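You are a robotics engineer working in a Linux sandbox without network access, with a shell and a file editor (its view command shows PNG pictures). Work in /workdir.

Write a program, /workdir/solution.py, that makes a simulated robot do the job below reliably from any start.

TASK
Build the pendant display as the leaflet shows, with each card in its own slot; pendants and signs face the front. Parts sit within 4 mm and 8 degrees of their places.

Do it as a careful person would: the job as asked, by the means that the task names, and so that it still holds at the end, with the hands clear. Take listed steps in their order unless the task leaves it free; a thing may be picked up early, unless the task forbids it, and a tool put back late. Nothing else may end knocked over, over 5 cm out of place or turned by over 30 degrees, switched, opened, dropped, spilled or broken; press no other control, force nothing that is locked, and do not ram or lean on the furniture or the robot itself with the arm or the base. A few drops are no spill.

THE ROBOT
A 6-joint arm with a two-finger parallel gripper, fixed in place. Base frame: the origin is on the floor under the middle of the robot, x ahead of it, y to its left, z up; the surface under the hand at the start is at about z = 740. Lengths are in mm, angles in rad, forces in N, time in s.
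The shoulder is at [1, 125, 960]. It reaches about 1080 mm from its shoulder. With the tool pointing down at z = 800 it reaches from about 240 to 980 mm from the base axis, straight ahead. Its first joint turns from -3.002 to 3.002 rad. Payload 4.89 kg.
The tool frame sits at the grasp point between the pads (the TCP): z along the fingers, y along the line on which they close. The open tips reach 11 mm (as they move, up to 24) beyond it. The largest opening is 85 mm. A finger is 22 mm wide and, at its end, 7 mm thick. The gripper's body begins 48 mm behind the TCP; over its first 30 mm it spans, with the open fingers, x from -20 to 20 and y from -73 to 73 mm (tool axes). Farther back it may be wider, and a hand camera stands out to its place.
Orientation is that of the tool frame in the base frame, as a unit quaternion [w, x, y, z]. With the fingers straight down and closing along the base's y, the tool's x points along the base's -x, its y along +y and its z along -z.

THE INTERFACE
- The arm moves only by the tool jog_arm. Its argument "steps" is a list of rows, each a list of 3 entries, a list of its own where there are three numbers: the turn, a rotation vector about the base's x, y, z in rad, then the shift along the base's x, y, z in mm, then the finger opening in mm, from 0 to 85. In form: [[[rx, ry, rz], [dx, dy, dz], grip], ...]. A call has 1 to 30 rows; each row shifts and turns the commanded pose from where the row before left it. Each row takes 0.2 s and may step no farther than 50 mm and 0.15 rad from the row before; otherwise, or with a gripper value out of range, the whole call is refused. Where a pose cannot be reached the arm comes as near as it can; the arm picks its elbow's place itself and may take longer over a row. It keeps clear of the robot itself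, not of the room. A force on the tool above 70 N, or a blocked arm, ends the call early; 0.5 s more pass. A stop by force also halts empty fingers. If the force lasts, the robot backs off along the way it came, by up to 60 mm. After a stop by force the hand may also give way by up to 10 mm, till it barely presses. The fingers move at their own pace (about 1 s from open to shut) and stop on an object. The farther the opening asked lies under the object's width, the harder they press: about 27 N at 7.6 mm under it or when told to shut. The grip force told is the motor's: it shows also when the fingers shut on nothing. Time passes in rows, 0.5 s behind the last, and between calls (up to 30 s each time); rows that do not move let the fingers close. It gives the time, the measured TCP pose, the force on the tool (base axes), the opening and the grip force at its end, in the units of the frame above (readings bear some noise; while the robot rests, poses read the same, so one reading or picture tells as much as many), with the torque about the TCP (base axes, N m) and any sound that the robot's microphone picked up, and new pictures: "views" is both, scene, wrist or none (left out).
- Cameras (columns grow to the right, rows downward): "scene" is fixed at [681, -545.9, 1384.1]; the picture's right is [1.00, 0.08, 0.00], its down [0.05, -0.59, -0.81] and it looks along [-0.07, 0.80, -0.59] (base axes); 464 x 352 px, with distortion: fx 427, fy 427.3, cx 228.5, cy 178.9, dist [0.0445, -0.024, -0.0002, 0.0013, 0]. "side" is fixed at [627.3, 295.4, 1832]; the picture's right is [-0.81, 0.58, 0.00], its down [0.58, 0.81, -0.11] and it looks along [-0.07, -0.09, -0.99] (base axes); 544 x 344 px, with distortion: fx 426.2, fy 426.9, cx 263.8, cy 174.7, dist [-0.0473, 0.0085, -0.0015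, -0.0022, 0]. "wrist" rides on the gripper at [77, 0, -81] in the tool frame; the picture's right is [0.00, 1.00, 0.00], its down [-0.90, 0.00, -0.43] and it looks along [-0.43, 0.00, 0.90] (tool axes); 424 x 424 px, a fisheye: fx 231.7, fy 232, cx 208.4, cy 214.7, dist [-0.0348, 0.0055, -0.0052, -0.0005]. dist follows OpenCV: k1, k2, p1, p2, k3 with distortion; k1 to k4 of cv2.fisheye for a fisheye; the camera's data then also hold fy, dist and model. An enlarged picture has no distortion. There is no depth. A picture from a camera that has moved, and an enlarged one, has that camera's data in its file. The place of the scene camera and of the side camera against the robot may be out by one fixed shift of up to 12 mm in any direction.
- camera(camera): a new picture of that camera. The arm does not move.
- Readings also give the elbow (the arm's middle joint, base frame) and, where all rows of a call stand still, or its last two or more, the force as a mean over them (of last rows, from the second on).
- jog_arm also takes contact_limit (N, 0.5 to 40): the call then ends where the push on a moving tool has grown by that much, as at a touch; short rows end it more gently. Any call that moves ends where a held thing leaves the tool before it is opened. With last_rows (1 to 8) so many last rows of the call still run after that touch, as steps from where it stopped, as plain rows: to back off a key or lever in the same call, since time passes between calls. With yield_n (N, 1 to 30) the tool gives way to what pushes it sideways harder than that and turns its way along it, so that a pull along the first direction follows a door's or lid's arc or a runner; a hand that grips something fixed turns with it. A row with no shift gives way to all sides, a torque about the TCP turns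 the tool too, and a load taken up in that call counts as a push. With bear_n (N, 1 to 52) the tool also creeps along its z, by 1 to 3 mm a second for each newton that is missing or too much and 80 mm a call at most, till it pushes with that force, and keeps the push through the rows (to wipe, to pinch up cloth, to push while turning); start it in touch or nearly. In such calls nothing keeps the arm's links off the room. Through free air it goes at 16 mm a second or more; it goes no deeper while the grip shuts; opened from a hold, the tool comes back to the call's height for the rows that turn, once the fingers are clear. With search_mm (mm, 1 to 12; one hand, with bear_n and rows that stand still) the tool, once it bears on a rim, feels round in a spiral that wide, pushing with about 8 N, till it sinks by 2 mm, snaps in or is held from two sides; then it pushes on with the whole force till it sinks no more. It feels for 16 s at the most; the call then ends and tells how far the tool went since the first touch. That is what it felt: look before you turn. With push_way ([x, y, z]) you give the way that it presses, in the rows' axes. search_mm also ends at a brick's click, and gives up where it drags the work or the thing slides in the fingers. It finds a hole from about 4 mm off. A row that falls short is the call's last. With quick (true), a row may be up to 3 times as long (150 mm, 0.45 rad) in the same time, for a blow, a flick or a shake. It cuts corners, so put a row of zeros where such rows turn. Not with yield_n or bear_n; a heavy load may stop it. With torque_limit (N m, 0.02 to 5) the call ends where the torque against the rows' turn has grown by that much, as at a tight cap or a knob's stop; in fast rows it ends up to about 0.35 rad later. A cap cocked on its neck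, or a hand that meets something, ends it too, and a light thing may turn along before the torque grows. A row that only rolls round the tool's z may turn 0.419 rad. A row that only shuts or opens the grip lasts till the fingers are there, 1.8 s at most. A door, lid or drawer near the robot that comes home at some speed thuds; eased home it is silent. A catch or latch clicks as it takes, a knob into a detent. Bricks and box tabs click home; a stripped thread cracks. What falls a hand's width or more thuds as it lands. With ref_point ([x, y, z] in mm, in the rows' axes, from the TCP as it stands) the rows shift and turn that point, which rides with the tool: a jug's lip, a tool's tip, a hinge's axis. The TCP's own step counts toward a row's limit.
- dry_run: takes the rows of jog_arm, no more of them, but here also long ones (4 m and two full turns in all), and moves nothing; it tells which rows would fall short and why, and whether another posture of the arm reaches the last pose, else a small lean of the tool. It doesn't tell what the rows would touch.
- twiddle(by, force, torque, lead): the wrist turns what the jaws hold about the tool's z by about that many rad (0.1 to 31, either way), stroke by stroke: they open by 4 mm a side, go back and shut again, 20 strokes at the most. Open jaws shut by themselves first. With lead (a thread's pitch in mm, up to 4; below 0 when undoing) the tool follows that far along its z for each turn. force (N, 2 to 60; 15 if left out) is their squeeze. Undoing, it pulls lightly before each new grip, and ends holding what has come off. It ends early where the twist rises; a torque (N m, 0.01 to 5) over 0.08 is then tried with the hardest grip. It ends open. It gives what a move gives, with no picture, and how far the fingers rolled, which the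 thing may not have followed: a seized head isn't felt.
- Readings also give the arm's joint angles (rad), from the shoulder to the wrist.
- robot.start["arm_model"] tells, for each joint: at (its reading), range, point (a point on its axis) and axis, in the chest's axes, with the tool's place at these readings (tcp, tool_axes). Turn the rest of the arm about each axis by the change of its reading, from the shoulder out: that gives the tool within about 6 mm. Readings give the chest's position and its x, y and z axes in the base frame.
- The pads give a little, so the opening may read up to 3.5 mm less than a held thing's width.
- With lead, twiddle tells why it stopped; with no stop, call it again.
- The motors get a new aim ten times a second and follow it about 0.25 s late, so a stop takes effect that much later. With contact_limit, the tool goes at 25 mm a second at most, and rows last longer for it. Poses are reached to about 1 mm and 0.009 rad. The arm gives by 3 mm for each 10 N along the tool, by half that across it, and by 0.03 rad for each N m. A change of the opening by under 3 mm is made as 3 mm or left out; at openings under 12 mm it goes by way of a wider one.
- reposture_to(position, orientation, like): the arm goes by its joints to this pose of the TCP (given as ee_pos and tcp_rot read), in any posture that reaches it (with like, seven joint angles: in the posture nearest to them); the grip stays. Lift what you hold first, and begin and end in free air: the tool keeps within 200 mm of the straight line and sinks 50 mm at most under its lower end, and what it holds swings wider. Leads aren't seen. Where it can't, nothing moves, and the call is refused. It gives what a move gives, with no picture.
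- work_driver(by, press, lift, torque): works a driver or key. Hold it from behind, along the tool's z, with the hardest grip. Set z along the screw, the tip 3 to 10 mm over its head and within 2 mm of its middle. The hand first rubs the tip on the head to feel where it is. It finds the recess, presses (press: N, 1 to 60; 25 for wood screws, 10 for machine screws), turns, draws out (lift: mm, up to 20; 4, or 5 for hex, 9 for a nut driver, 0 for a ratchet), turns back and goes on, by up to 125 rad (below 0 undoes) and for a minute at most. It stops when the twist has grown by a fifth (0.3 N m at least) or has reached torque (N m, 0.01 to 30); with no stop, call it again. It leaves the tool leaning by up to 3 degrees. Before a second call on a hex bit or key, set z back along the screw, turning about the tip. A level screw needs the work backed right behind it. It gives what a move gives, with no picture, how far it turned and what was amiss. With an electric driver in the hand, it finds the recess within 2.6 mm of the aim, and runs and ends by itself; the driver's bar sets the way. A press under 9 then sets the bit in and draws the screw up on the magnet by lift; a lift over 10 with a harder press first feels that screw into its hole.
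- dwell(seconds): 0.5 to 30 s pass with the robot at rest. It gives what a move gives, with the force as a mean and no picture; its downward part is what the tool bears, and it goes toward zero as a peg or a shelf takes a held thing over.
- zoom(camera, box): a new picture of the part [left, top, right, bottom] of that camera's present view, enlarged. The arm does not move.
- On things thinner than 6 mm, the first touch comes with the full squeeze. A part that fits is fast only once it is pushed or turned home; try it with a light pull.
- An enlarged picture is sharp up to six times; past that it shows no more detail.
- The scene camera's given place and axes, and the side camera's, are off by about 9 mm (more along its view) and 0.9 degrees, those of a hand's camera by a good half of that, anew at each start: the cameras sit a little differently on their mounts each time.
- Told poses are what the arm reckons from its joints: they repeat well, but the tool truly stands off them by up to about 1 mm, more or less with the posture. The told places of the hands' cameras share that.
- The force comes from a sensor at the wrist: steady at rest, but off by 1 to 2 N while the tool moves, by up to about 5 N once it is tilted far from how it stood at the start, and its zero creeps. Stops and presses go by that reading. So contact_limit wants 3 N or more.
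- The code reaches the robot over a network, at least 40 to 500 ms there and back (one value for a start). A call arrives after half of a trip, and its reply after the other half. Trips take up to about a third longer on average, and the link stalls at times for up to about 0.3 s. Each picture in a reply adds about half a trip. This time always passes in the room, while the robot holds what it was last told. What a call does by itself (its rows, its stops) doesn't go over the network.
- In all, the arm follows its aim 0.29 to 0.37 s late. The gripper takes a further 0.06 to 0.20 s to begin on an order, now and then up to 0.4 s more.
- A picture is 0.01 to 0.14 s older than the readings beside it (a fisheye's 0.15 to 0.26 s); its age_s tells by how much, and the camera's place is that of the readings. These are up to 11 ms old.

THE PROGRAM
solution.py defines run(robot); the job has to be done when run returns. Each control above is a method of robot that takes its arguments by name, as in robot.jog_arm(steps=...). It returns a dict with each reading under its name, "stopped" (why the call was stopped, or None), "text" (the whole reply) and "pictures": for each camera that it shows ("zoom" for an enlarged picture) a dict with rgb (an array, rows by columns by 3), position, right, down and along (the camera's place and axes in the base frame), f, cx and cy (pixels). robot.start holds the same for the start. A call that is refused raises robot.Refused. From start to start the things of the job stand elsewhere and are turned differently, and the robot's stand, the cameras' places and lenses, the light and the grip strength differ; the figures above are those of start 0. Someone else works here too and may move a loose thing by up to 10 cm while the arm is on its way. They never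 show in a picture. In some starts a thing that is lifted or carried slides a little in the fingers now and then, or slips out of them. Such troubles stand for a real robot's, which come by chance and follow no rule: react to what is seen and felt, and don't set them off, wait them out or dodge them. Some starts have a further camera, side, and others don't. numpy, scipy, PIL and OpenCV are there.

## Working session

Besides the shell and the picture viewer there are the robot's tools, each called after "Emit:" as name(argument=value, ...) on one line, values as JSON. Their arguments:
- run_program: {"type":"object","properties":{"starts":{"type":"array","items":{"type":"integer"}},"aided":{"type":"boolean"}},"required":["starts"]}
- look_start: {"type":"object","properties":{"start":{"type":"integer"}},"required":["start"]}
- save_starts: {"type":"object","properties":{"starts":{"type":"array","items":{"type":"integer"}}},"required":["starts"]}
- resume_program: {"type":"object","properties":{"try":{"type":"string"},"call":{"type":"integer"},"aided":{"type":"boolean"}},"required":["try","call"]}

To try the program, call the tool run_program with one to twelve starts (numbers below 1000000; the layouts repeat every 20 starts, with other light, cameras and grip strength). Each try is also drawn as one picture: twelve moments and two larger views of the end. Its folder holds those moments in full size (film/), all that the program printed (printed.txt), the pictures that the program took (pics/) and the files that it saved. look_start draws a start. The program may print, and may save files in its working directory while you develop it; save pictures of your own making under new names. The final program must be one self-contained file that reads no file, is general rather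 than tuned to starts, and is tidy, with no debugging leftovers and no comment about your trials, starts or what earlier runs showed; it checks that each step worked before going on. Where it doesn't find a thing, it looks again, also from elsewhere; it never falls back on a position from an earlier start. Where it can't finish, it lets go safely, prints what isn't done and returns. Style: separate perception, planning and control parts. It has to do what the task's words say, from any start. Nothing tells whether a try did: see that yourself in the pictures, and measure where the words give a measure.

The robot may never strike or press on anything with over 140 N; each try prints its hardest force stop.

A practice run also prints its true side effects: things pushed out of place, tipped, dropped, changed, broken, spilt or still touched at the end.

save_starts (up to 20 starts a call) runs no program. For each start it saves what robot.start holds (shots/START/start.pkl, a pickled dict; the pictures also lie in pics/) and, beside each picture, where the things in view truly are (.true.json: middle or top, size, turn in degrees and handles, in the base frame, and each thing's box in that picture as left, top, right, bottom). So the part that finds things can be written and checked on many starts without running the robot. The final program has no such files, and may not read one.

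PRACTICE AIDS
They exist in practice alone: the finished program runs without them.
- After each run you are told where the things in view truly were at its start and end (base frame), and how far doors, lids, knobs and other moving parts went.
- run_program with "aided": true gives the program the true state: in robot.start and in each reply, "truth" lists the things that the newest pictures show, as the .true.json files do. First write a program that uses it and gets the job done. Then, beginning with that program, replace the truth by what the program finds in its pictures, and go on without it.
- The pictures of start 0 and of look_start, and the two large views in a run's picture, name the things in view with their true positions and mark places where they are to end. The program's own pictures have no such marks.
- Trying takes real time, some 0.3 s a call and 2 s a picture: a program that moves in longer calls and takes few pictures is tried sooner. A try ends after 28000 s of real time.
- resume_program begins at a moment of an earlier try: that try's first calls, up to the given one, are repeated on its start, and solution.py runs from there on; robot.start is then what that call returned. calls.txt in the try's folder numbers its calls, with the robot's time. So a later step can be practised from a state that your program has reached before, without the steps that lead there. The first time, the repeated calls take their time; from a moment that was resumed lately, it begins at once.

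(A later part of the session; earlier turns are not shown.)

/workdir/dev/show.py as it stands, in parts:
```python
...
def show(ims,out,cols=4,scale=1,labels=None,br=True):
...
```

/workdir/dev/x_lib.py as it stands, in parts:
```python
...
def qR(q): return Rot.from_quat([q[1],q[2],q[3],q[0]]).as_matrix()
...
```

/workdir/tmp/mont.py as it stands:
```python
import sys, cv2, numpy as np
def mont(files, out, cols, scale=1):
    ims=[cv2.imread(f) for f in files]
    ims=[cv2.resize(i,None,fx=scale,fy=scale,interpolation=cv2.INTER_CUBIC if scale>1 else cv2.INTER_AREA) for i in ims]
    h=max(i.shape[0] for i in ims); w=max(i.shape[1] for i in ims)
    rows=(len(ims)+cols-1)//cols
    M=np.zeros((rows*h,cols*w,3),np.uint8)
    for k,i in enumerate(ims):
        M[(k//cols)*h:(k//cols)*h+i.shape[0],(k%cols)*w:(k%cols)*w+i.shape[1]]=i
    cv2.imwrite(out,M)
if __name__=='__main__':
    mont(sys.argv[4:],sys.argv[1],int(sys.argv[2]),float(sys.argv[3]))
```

View /workdir/tmp/a.png

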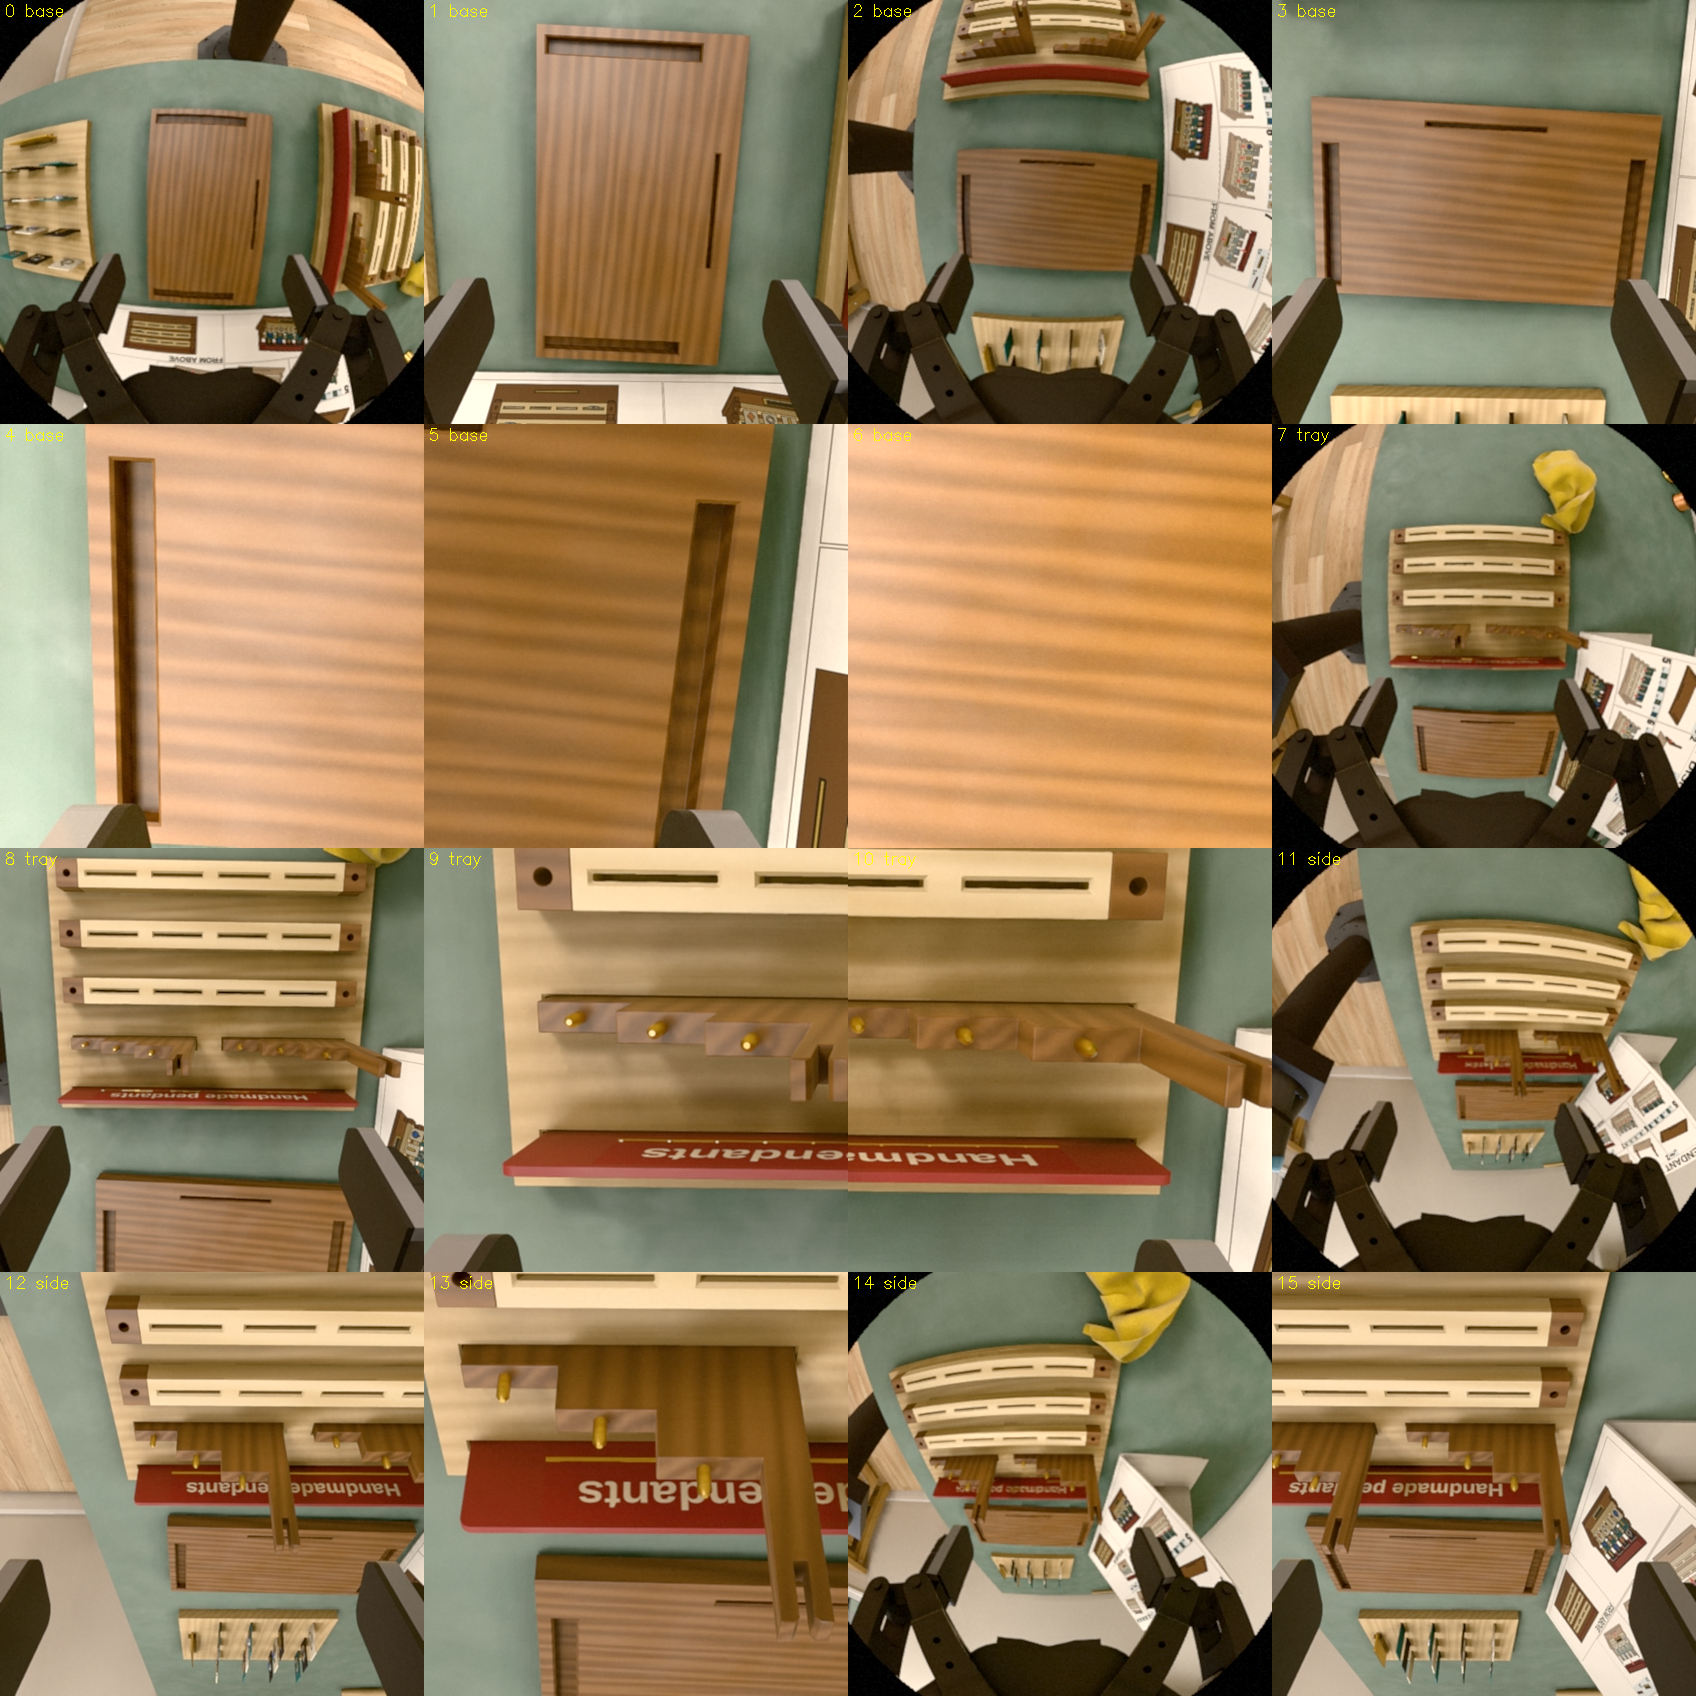

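View /workdir/tmp/b.png

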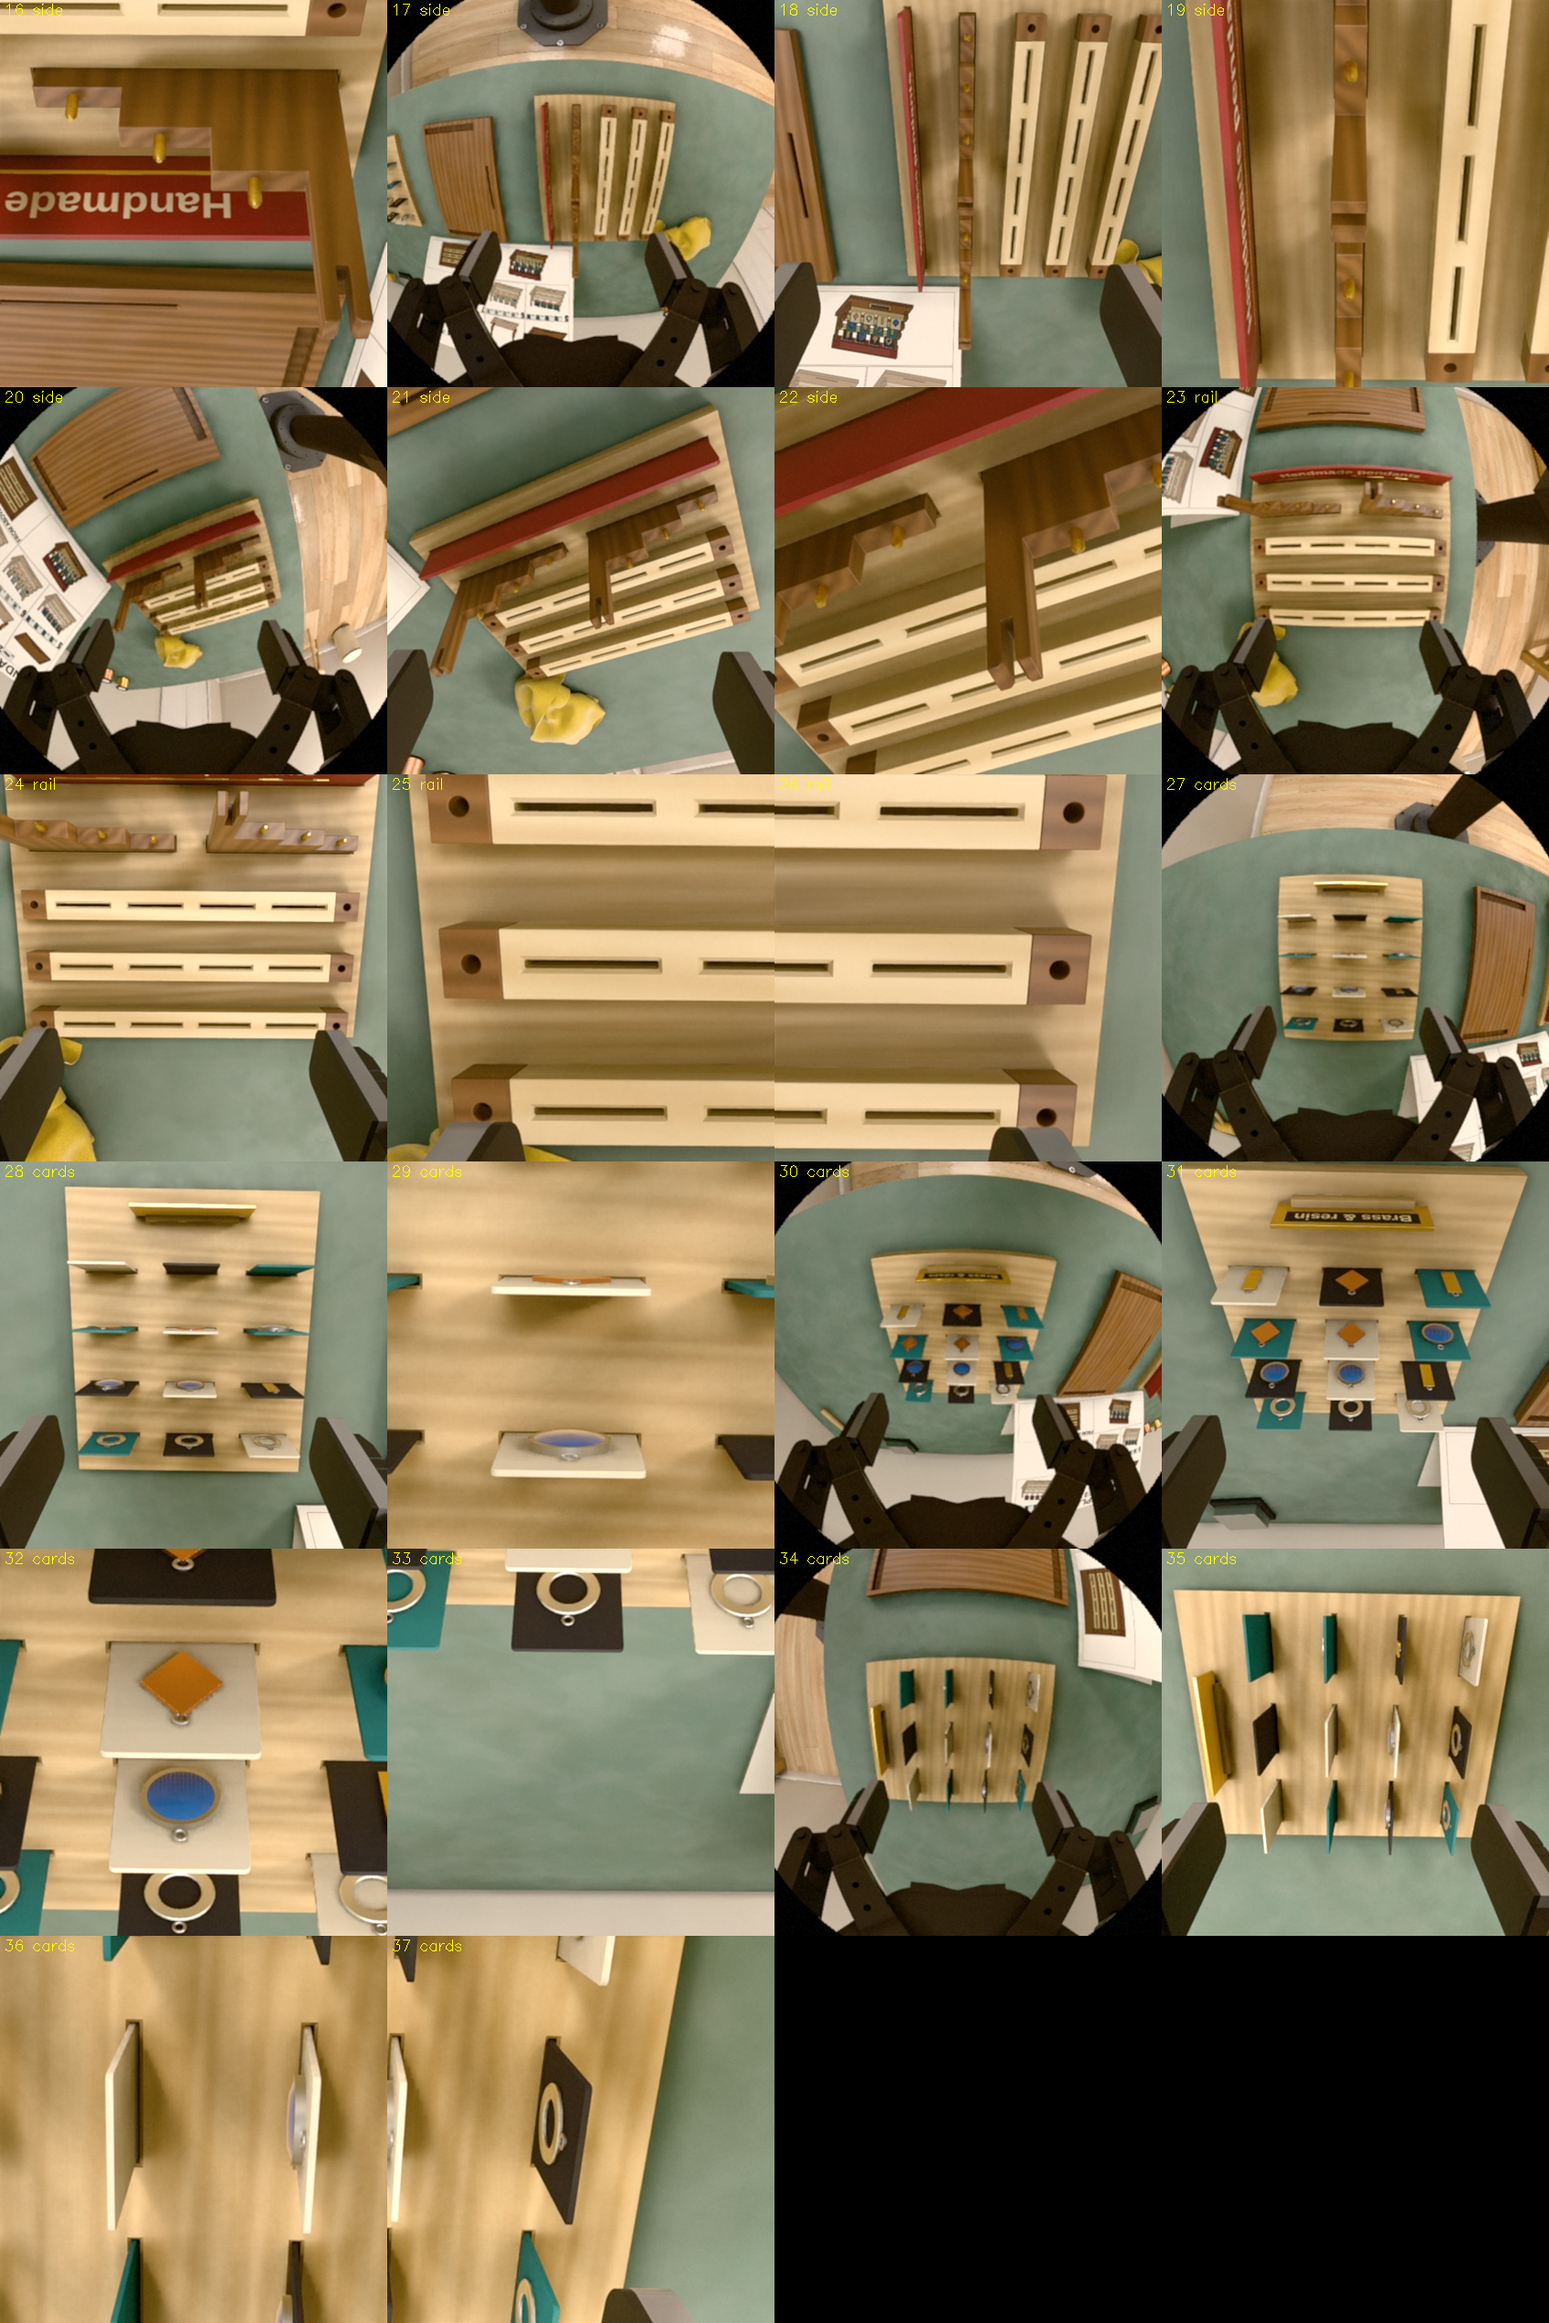

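```bash
cd /workdir; cat > tmp/t1.py <<'E'
import sys; sys.path.insert(0,'dev')
from x_lib import *
np.set_printoptions(precision=4,suppress=True,linewidth=160)
L=pickle.load(open('runs/003_start12/log.pkl','rb'))
for i,p in enumerate(L[:24]):
    R=qR(p['q']); C=np.array([p['right'],p['down'],p['along']]).T
    print(i,p['position'],(R.T@(p['position']-p['ee'])).round(2),Rot.from_matrix(CAMR.T@R.T@C).as_rotvec(),p['f'],p['cx'],p['cy'],p['age_s'])
for s in range(20):
    st=pickle.load(open(f'shots/{s}/start.pkl','rb')); p=st['pictures']['wrist']
    R=qR(st['tcp_rot']); C=np.array([p['right'],p['down'],p['along']]).T
    print(s,(R.T@(p['position']-st['ee_pos'])).round(2),Rot.from_matrix(CAMR.T@R.T@C).as_rotvec(),p['f'],p['cx'],p['cy'],p['dist'],p['rgb'].shape,st['pictures']['scene']['rgb'].shape)
E
python3 tmp/t1.py; python3 tmp/mont.py tmp/a.png 5 0.8 $(for i in $(seq 0 19); do echo shots/$i/pics/000_wrist.png; done)
```

```text
0 [ 521.1  287.3 1075.4] [ 76.42  -0.05 -82.12] [-0.0014  0.0001  0.0002] 231.7 208.4 214.7 0.227
1 [ 521.2  287.3 1075. ] [ 76.25  -0.11 -81.76] [-0.002   0.0001  0.0012] 369.1 212.8 211.0 0.239
2 [ 521.8  366.7 1075.6] [ 77.07   0.82 -82.5 ] [-0.0026  0.0015 -0.001 ] 231.7 208.4 214.7 0.222
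3 [ 521.8  366.7 1075.6] [ 77.07   0.82 -82.5 ] [-0.0027  0.0017 -0.0016] 369.1 212.8 211.0 0.237
4 [ 521.8  366.7 1075.7] [ 77.1    0.82 -82.6 ] [-0.0028  0.0017 -0.0019] 945.4 527.9 210.4 0.235
5 [ 521.8  366.7 1075.6] [ 77.07   0.82 -82.5 ] [-0.0027  0.0017 -0.0019] 947.8 -101.3 210.4 0.247
6 [ 521.8  366.7 1075.6] [ 77.07   0.82 -82.5 ] [-0.0027  0.0017 -0.0019] 1059.8 213.6 210.2 0.238
7 [ 337.4  526.5 1136.3] [ 76.96   0.96 -82.31] [-0.0012  0.0006 -0.0012] 231.7 208.4 214.7 0.243
8 [ 337.4  526.6 1136.4] [ 77.06   1.03 -82.38] [-0.0013  0.0008 -0.0012] 369.1 212.8 211.0 0.244
9 [ 337.4  526.6 1136.4] [ 77.06   1.03 -82.38] [-0.0013  0.0009 -0.0013] 976.7 489.1 210.4 0.246
10 [ 337.4  526.6 1136.4] [ 77.06   1.03 -82.38] [-0.0013  0.0009 -0.0013] 976.7 -61.6 210.4 0.234
11 [ 144.7  611.4 1023.2] [ 76.42   1.11 -82.24] [ 0.0006  0.001  -0.0009] 231.7 208.4 214.7 0.228
12 [ 144.7  611.3 1023.3] [ 76.31   1.04 -82.3 ] [ 0.0017  0.0003 -0.0007] 421.3 212.8 211.0 0.219
13 [ 144.8  611.3 1023.4] [ 76.2    1.11 -82.36] [ 0.0022  0.0001 -0.0008] 947.8 213.4 210.4 0.231
14 [ 252.1  719.4 1023.2] [ 76.57   0.95 -82.45] [-0.0014  0.0017  0.0001] 231.7 208.4 214.7 0.217
15 [ 252.1  719.4 1023.2] [ 76.57   0.95 -82.45] [-0.0013  0.0017  0.0001] 421.3 212.8 211.0 0.232
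16 [ 252.1  719.4 1023.3] [ 76.53   0.95 -82.54] [-0.0013  0.0016  0.0002] 947.8 213.4 210.4 0.233
17 [ 253.9  363.4 1115.1] [ 75.77  -0.39 -82.26] [-0.002   0.0003 -0.001 ] 231.7 208.4 214.7 0.228
18 [ 253.9  363.5 1115. ] [ 75.71  -0.32 -82.15] [-0.002  -0.     -0.0007] 421.3 212.8 211.0 0.24
19 [ 253.9  363.5 1115. ] [ 75.71  -0.32 -82.15] [-0.0019 -0.0001 -0.0004] 947.8 213.4 210.4 0.231
20 [ 454.1  274.2 1078.9] [ 76.11  -0.74 -82.1 ] [-0.0021  0.002  -0.0008] 231.7 208.4 214.7 0.245
21 [ 453.9  274.3 1079. ] [ 75.93  -0.59 -82.15] [-0.0016  0.0015 -0.0005] 421.3 212.8 211.0 0.236
22 [ 453.9  274.3 1079. ] [ 75.93  -0.59 -82.15] [-0.0013  0.0012 -0.0004] 947.8 213.4 210.4 0.231
23 [ 340.8  522.1 1063.5] [ 77.09  -1.04 -82.11] [-0.0013  0.0011 -0.0021] 231.7 208.4 214.7 0.226
0 [ 78.   -0.4 -82. ] [ 0.      0.0016 -0.0008] 231.7 208.4 214.7 [-0.0348  0.0055 -0.0052 -0.0005] (424, 424, 3) (352, 464, 3)
1 [ 76.2   -0.46 -81.9 ] [-0.0028 -0.0008 -0.0002] 231.7 208.4 214.7 [-0.0348  0.0055 -0.0052 -0.0005] (424, 424, 3) (352, 464, 3)
2 [ 77.6    0.65 -82.2 ] [-0.0017  0.0004  0.0016] 231.7 208.4 214.7 [-0.0348  0.0055 -0.0052 -0.0005] (424, 424, 3) (352, 464, 3)
3 [ 76.4   0.3 -81.9] [-0.0031 -0.0008 -0.0001] 231.7 208.4 214.7 [-0.0348  0.0055 -0.0052 -0.0005] (424, 424, 3) (352, 464, 3)
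4 [ 77.1  -0.9 -82.1] [-0.0006 -0.0006  0.0015] 231.7 208.4 214.7 [-0.0348  0.0055 -0.0052 -0.0005] (424, 424, 3) (352, 464, 3)
5 [ 76.6    0.65 -82.1 ] [ 0.0013  0.0003 -0.0014] 231.7 208.4 214.7 [-0.0348  0.0055 -0.0052 -0.0005] (424, 424, 3) (352, 464, 3)
6 [ 76.7   0.9 -82.3] [-0.0021  0.0002 -0.0012] 231.7 208.4 214.7 [-0.0348  0.0055 -0.0052 -0.0005] (424, 424, 3) (352, 464, 3)
7 [ 77.76   0.2  -82.04] [-0.0018 -0.0001 -0.0021] 231.7 208.4 214.7 [-0.0348  0.0055 -0.0052 -0.0005] (424, 424, 3) (352, 464, 3)
8 [ 77.5   0.  -82.2] [-0.0013 -0.0003 -0.0017] 231.7 208.4 214.7 [-0.0348  0.0055 -0.0052 -0.0005] (424, 424, 3) (352, 464, 3)
9 [ 76.07  -0.95 -82.2 ] [-0.0007 -0.0006  0.0015] 231.7 208.4 214.7 [-0.0348  0.0055 -0.0052 -0.0005] (424, 424, 3) (352, 464, 3)
10 [ 75.9   -0.04 -82.2 ] [-0.0019 -0.0013 -0.0006] 231.7 208.4 214.7 [-0.0348  0.0055 -0.0052 -0.0005] (424, 424, 3) (352, 464, 3)
11 [ 77.9   -0.21 -82.1 ] [-0.0025  0.0004 -0.0016] 231.7 208.4 214.7 [-0.0348  0.0055 -0.0052 -0.0005] (424, 424, 3) (352, 464, 3)
12 [ 76.34   0.8  -82.45] [-0.0007  0.0004 -0.0005] 231.7 208.4 214.7 [-0.0348  0.0055 -0.0052 -0.0005] (424, 424, 3) (352, 464, 3)
13 [ 77.2   0.6 -82. ] [-0.0008  0.0007 -0.0006] 231.7 208.4 214.7 [-0.0348  0.0055 -0.0052 -0.0005] (424, 424, 3) (352, 464, 3)
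14 [ 76.16   0.7  -82.15] [-0.003  -0.0006 -0.0028] 231.7 208.4 214.7 [-0.0348  0.0055 -0.0052 -0.0005] (424, 424, 3) (352, 464, 3)
15 [ 77.2  -0.7 -82.3] [-0.0013  0.0006 -0.0005] 231.7 208.4 214.7 [-0.0348  0.0055 -0.0052 -0.0005] (424, 424, 3) (352, 464, 3)
16 [ 76.96  -0.76 -82.14] [-0.0022  0.0014 -0.0007] 231.7 208.4 214.7 [-0.0348  0.0055 -0.0052 -0.0005] (424, 424, 3) (352, 464, 3)
17 [ 76.2   0.  -81.7] [-0.0017 -0.0011  0.0015] 231.7 208.4 214.7 [-0.0348  0.0055 -0.0052 -0.0005] (424, 424, 3) (352, 464, 3)
18 [ 77.64  -0.3  -82.26] [-0.0011  0.0011  0.0001] 231.7 208.4 214.7 [-0.0348  0.0055 -0.0052 -0.0005] (424, 424, 3) (352, 464, 3)
19 [ 77.14   0.85 -82.25] [-0.0016  0.0007  0.0009] 231.7 208.4 214.7 [-0.0348  0.0055 -0.0052 -0.0005] (424, 424, 3) (352, 464, 3)
```

View /workdir/tmp/a.png

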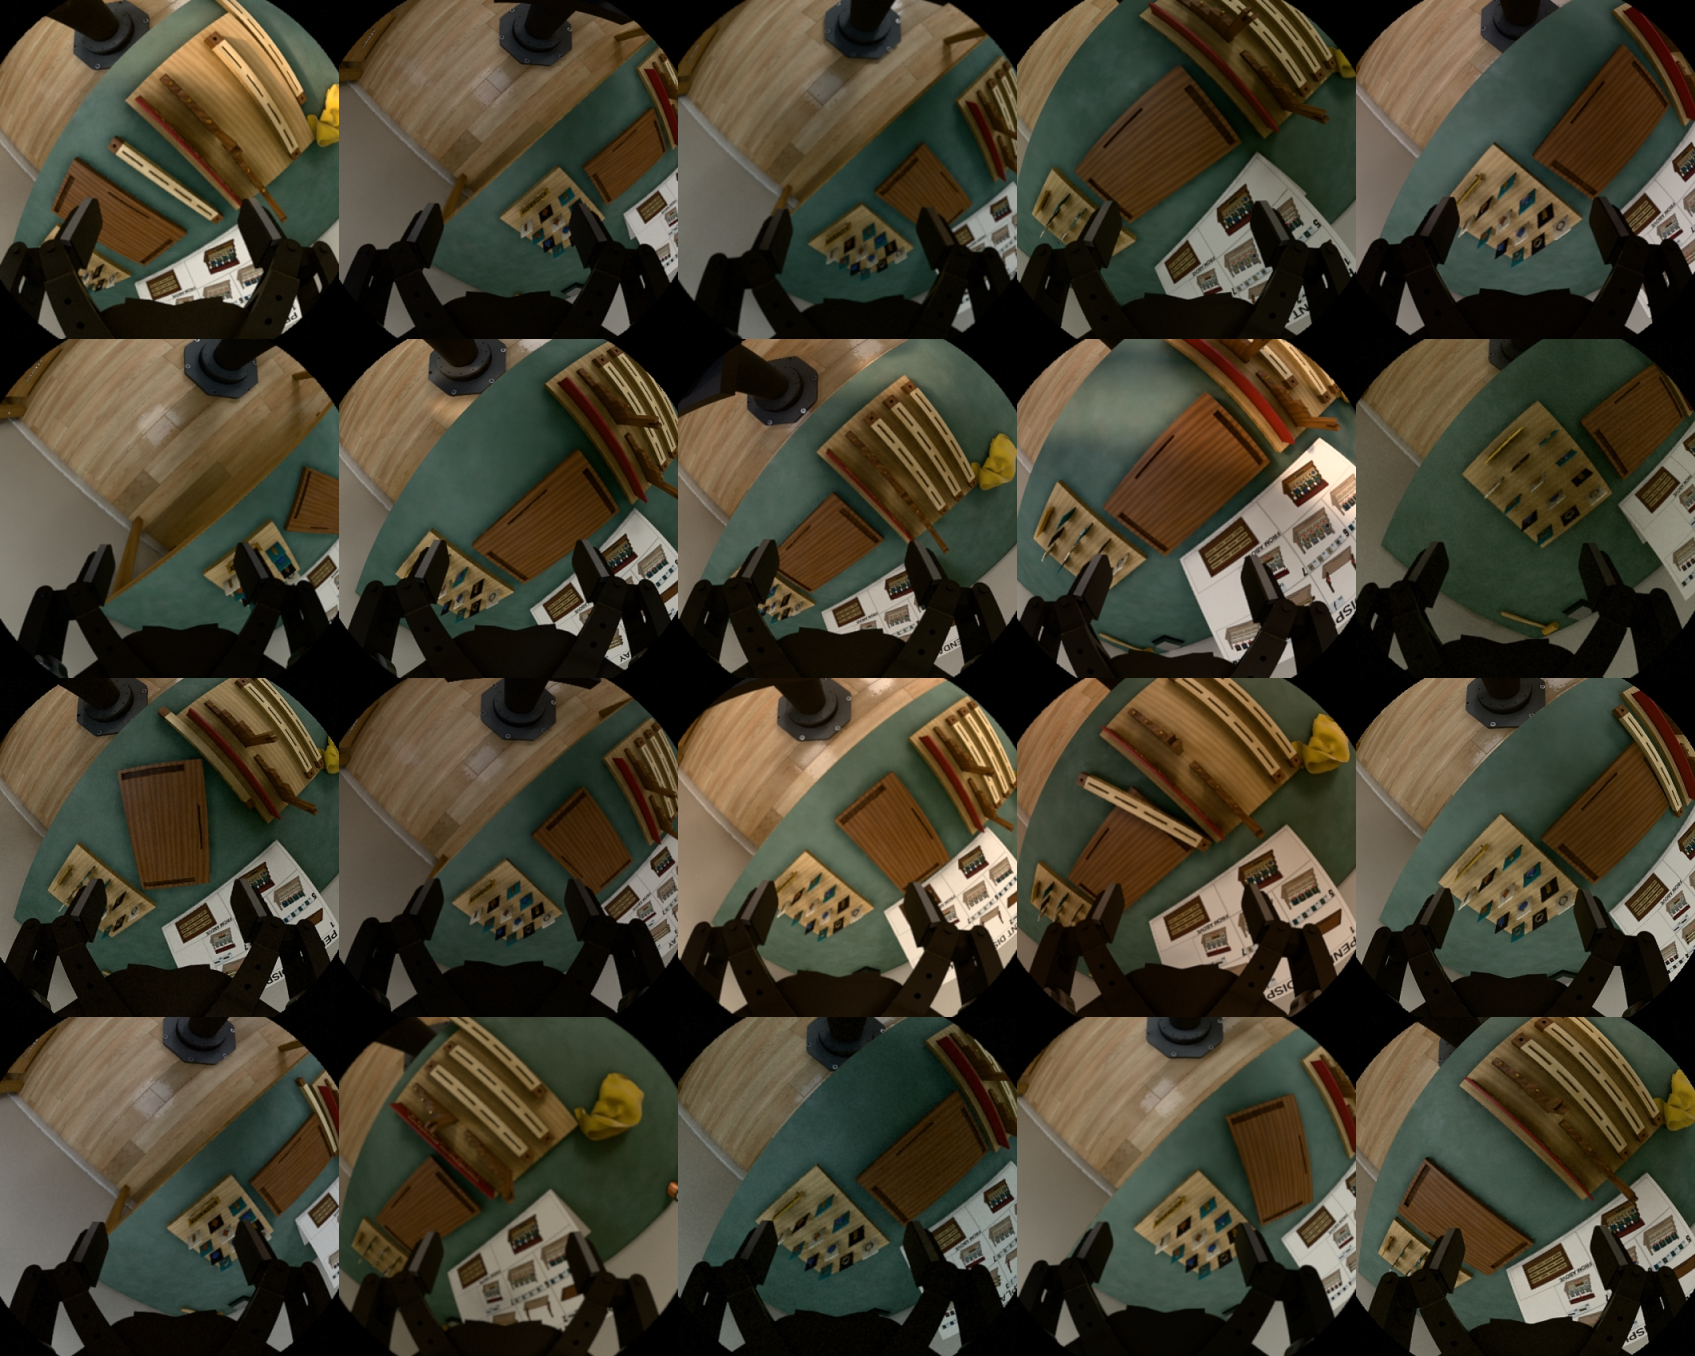

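```bash
cd /workdir; cat > dev/geo.py <<'E'
import numpy as np, cv2, pickle
from scipy.spatial.transform import Rotation as Rot
def pose(p,yaw=0):
    T=np.eye(4); T[:3,:3]=Rot.from_rotvec([0,0,np.radians(yaw)]).as_matrix(); T[:3,3]=p; return T
def camT(p,d=None):
    T=np.eye(4); T[:3,:3]=np.array([p['right'],p['down'],p['along']]).T; T[:3,3]=p['position']
    u,_,v=np.linalg.svd(T[:3,:3]); T[:3,:3]=u@v
    if d is not None:
        D=np.eye(4); D[:3,:3]=Rot.from_rotvec(d[3:]).as_matrix(); D[:3,3]=d[:3]; T=T@D
    return T
def proj(p,P,d=None):
    T=camT(p,d); Q=(P-T[:3,3])@T[:3,:3]
    if p.get('model')=='fisheye':
        r=np.hypot(Q[...,0],Q[...,1])+1e-9; t=np.arctan2(r,Q[...,2]); k=p['dist']
        s=t*(1+k[0]*t**2+k[1]*t**4+k[2]*t**6+k[3]*t**8)/r
        return np.stack([p['cx']+p['f']*s*Q[...,0],p['cy']+p['fy']*s*Q[...,1]],-1)
    return np.stack([p['cx']+p['f']*Q[...,0]/Q[...,2],p['cy']+p['f']*Q[...,1]/Q[...,2]],-1)
def rect(p,T,ax,ay,org,xr,yr,res,d=None,grid=10):
    """plane through org (object frame) with axes ax, ay; picture up = +ay"""
    xs=np.arange(xr[0],xr[1],res); ys=np.arange(yr[1],yr[0],-res)
    P=np.array(org)+xs[None,:,None]*np.array(ax)+ys[:,None,None]*np.array(ay)
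    uv=proj(p,P@T[:3,:3].T+T[:3,3],d).astype(np.float32)
    im=cv2.remap(p['rgb'],uv[...,0],uv[...,1],cv2.INTER_CUBIC)
    im=(np.clip(im/np.percentile(p['rgb'],99.5),0,1)**0.75*255).astype(np.uint8)
    if grid:
        for x in range(int(np.ceil(xr[0]/grid))*grid,int(xr[1]),grid):
            c=int(round((x-xr[0])/res)); im[::4,c]=(0,0,255); cv2.putText(im,str(x),(c+2,10),0,0.35,(0,0,255),1)
        for y in range(int(np.ceil(yr[0]/grid))*grid,int(yr[1]),grid):
            c=min(int(round((yr[1]-y)/res)),len(ys)-1); im[c,::4]=(0,0,255); cv2.putText(im,str(y),(2,c-2),0,0.35,(0,0,255),1)
    return im
E
cat > tmp/t2.py <<'E'
import sys; sys.path.insert(0,'dev')
from geo import *; from show import show
from scipy.optimize import least_squares
L=pickle.load(open('runs/003_start12/log.pkl','rb'))
B=pose([561,327,740],-137)
# rough hand-eye from the base's corners
obs={1:[((145,85),(537-424,25)),((145,-85),(749-424,35)),((-145,-85),(718-424,365)),((-145,85),(537-424,358))],
     3:[((145,-85),(1311-1272,97)),((-145,-85),(1663-1272,115))]}
def res(d):
    o=[]
    for i,l in obs.items():
        for (x,y),uv in l: o+=list(proj(L[i],(B@[x,y,18,1])[:3],d)-uv)
    return np.r_[o,d[:3]*0.1,d[3:]*50]
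r=least_squares(res,np.zeros(6)); d=r.x; print(d,r.fun.round(1))
S=pose([322,433,744],-45)
ims=[rect(L[1],B,(1,0,0),(0,1,0),(0,0,18),(-155,155),(-95,95),0.35,d),
 rect(L[13],S,(0,1,0),(0,0,1),(-6,0,0),(-75,75),(0,145),0.2,d),
 rect(L[8],pose([339,523,758],45),(1,0,0),(0,1,0),(0,0,18),(-155,155),(-95,95),0.35,d),
 rect(L[12],pose([412,451,744],-135),(1,0,0),(0,0,1),(0,-2,0),(-155,155),(0,70),0.35,d)]
show(ims,'tmp/a.png',2,br=False)
E
python3 tmp/t2.py
```

```text
[ 3.02660445e+00  3.67192130e+00  2.75031931e+00  2.17012518e-03
 -1.11683993e-03 -1.07459207e-02] [-0.  -1.1  0.9 -1.   1.1  0.7 -0.1 -0.8  0.1  1.2 -1.9  1.2  0.3  0.4
  0.3  0.1 -0.1 -0.5]
```

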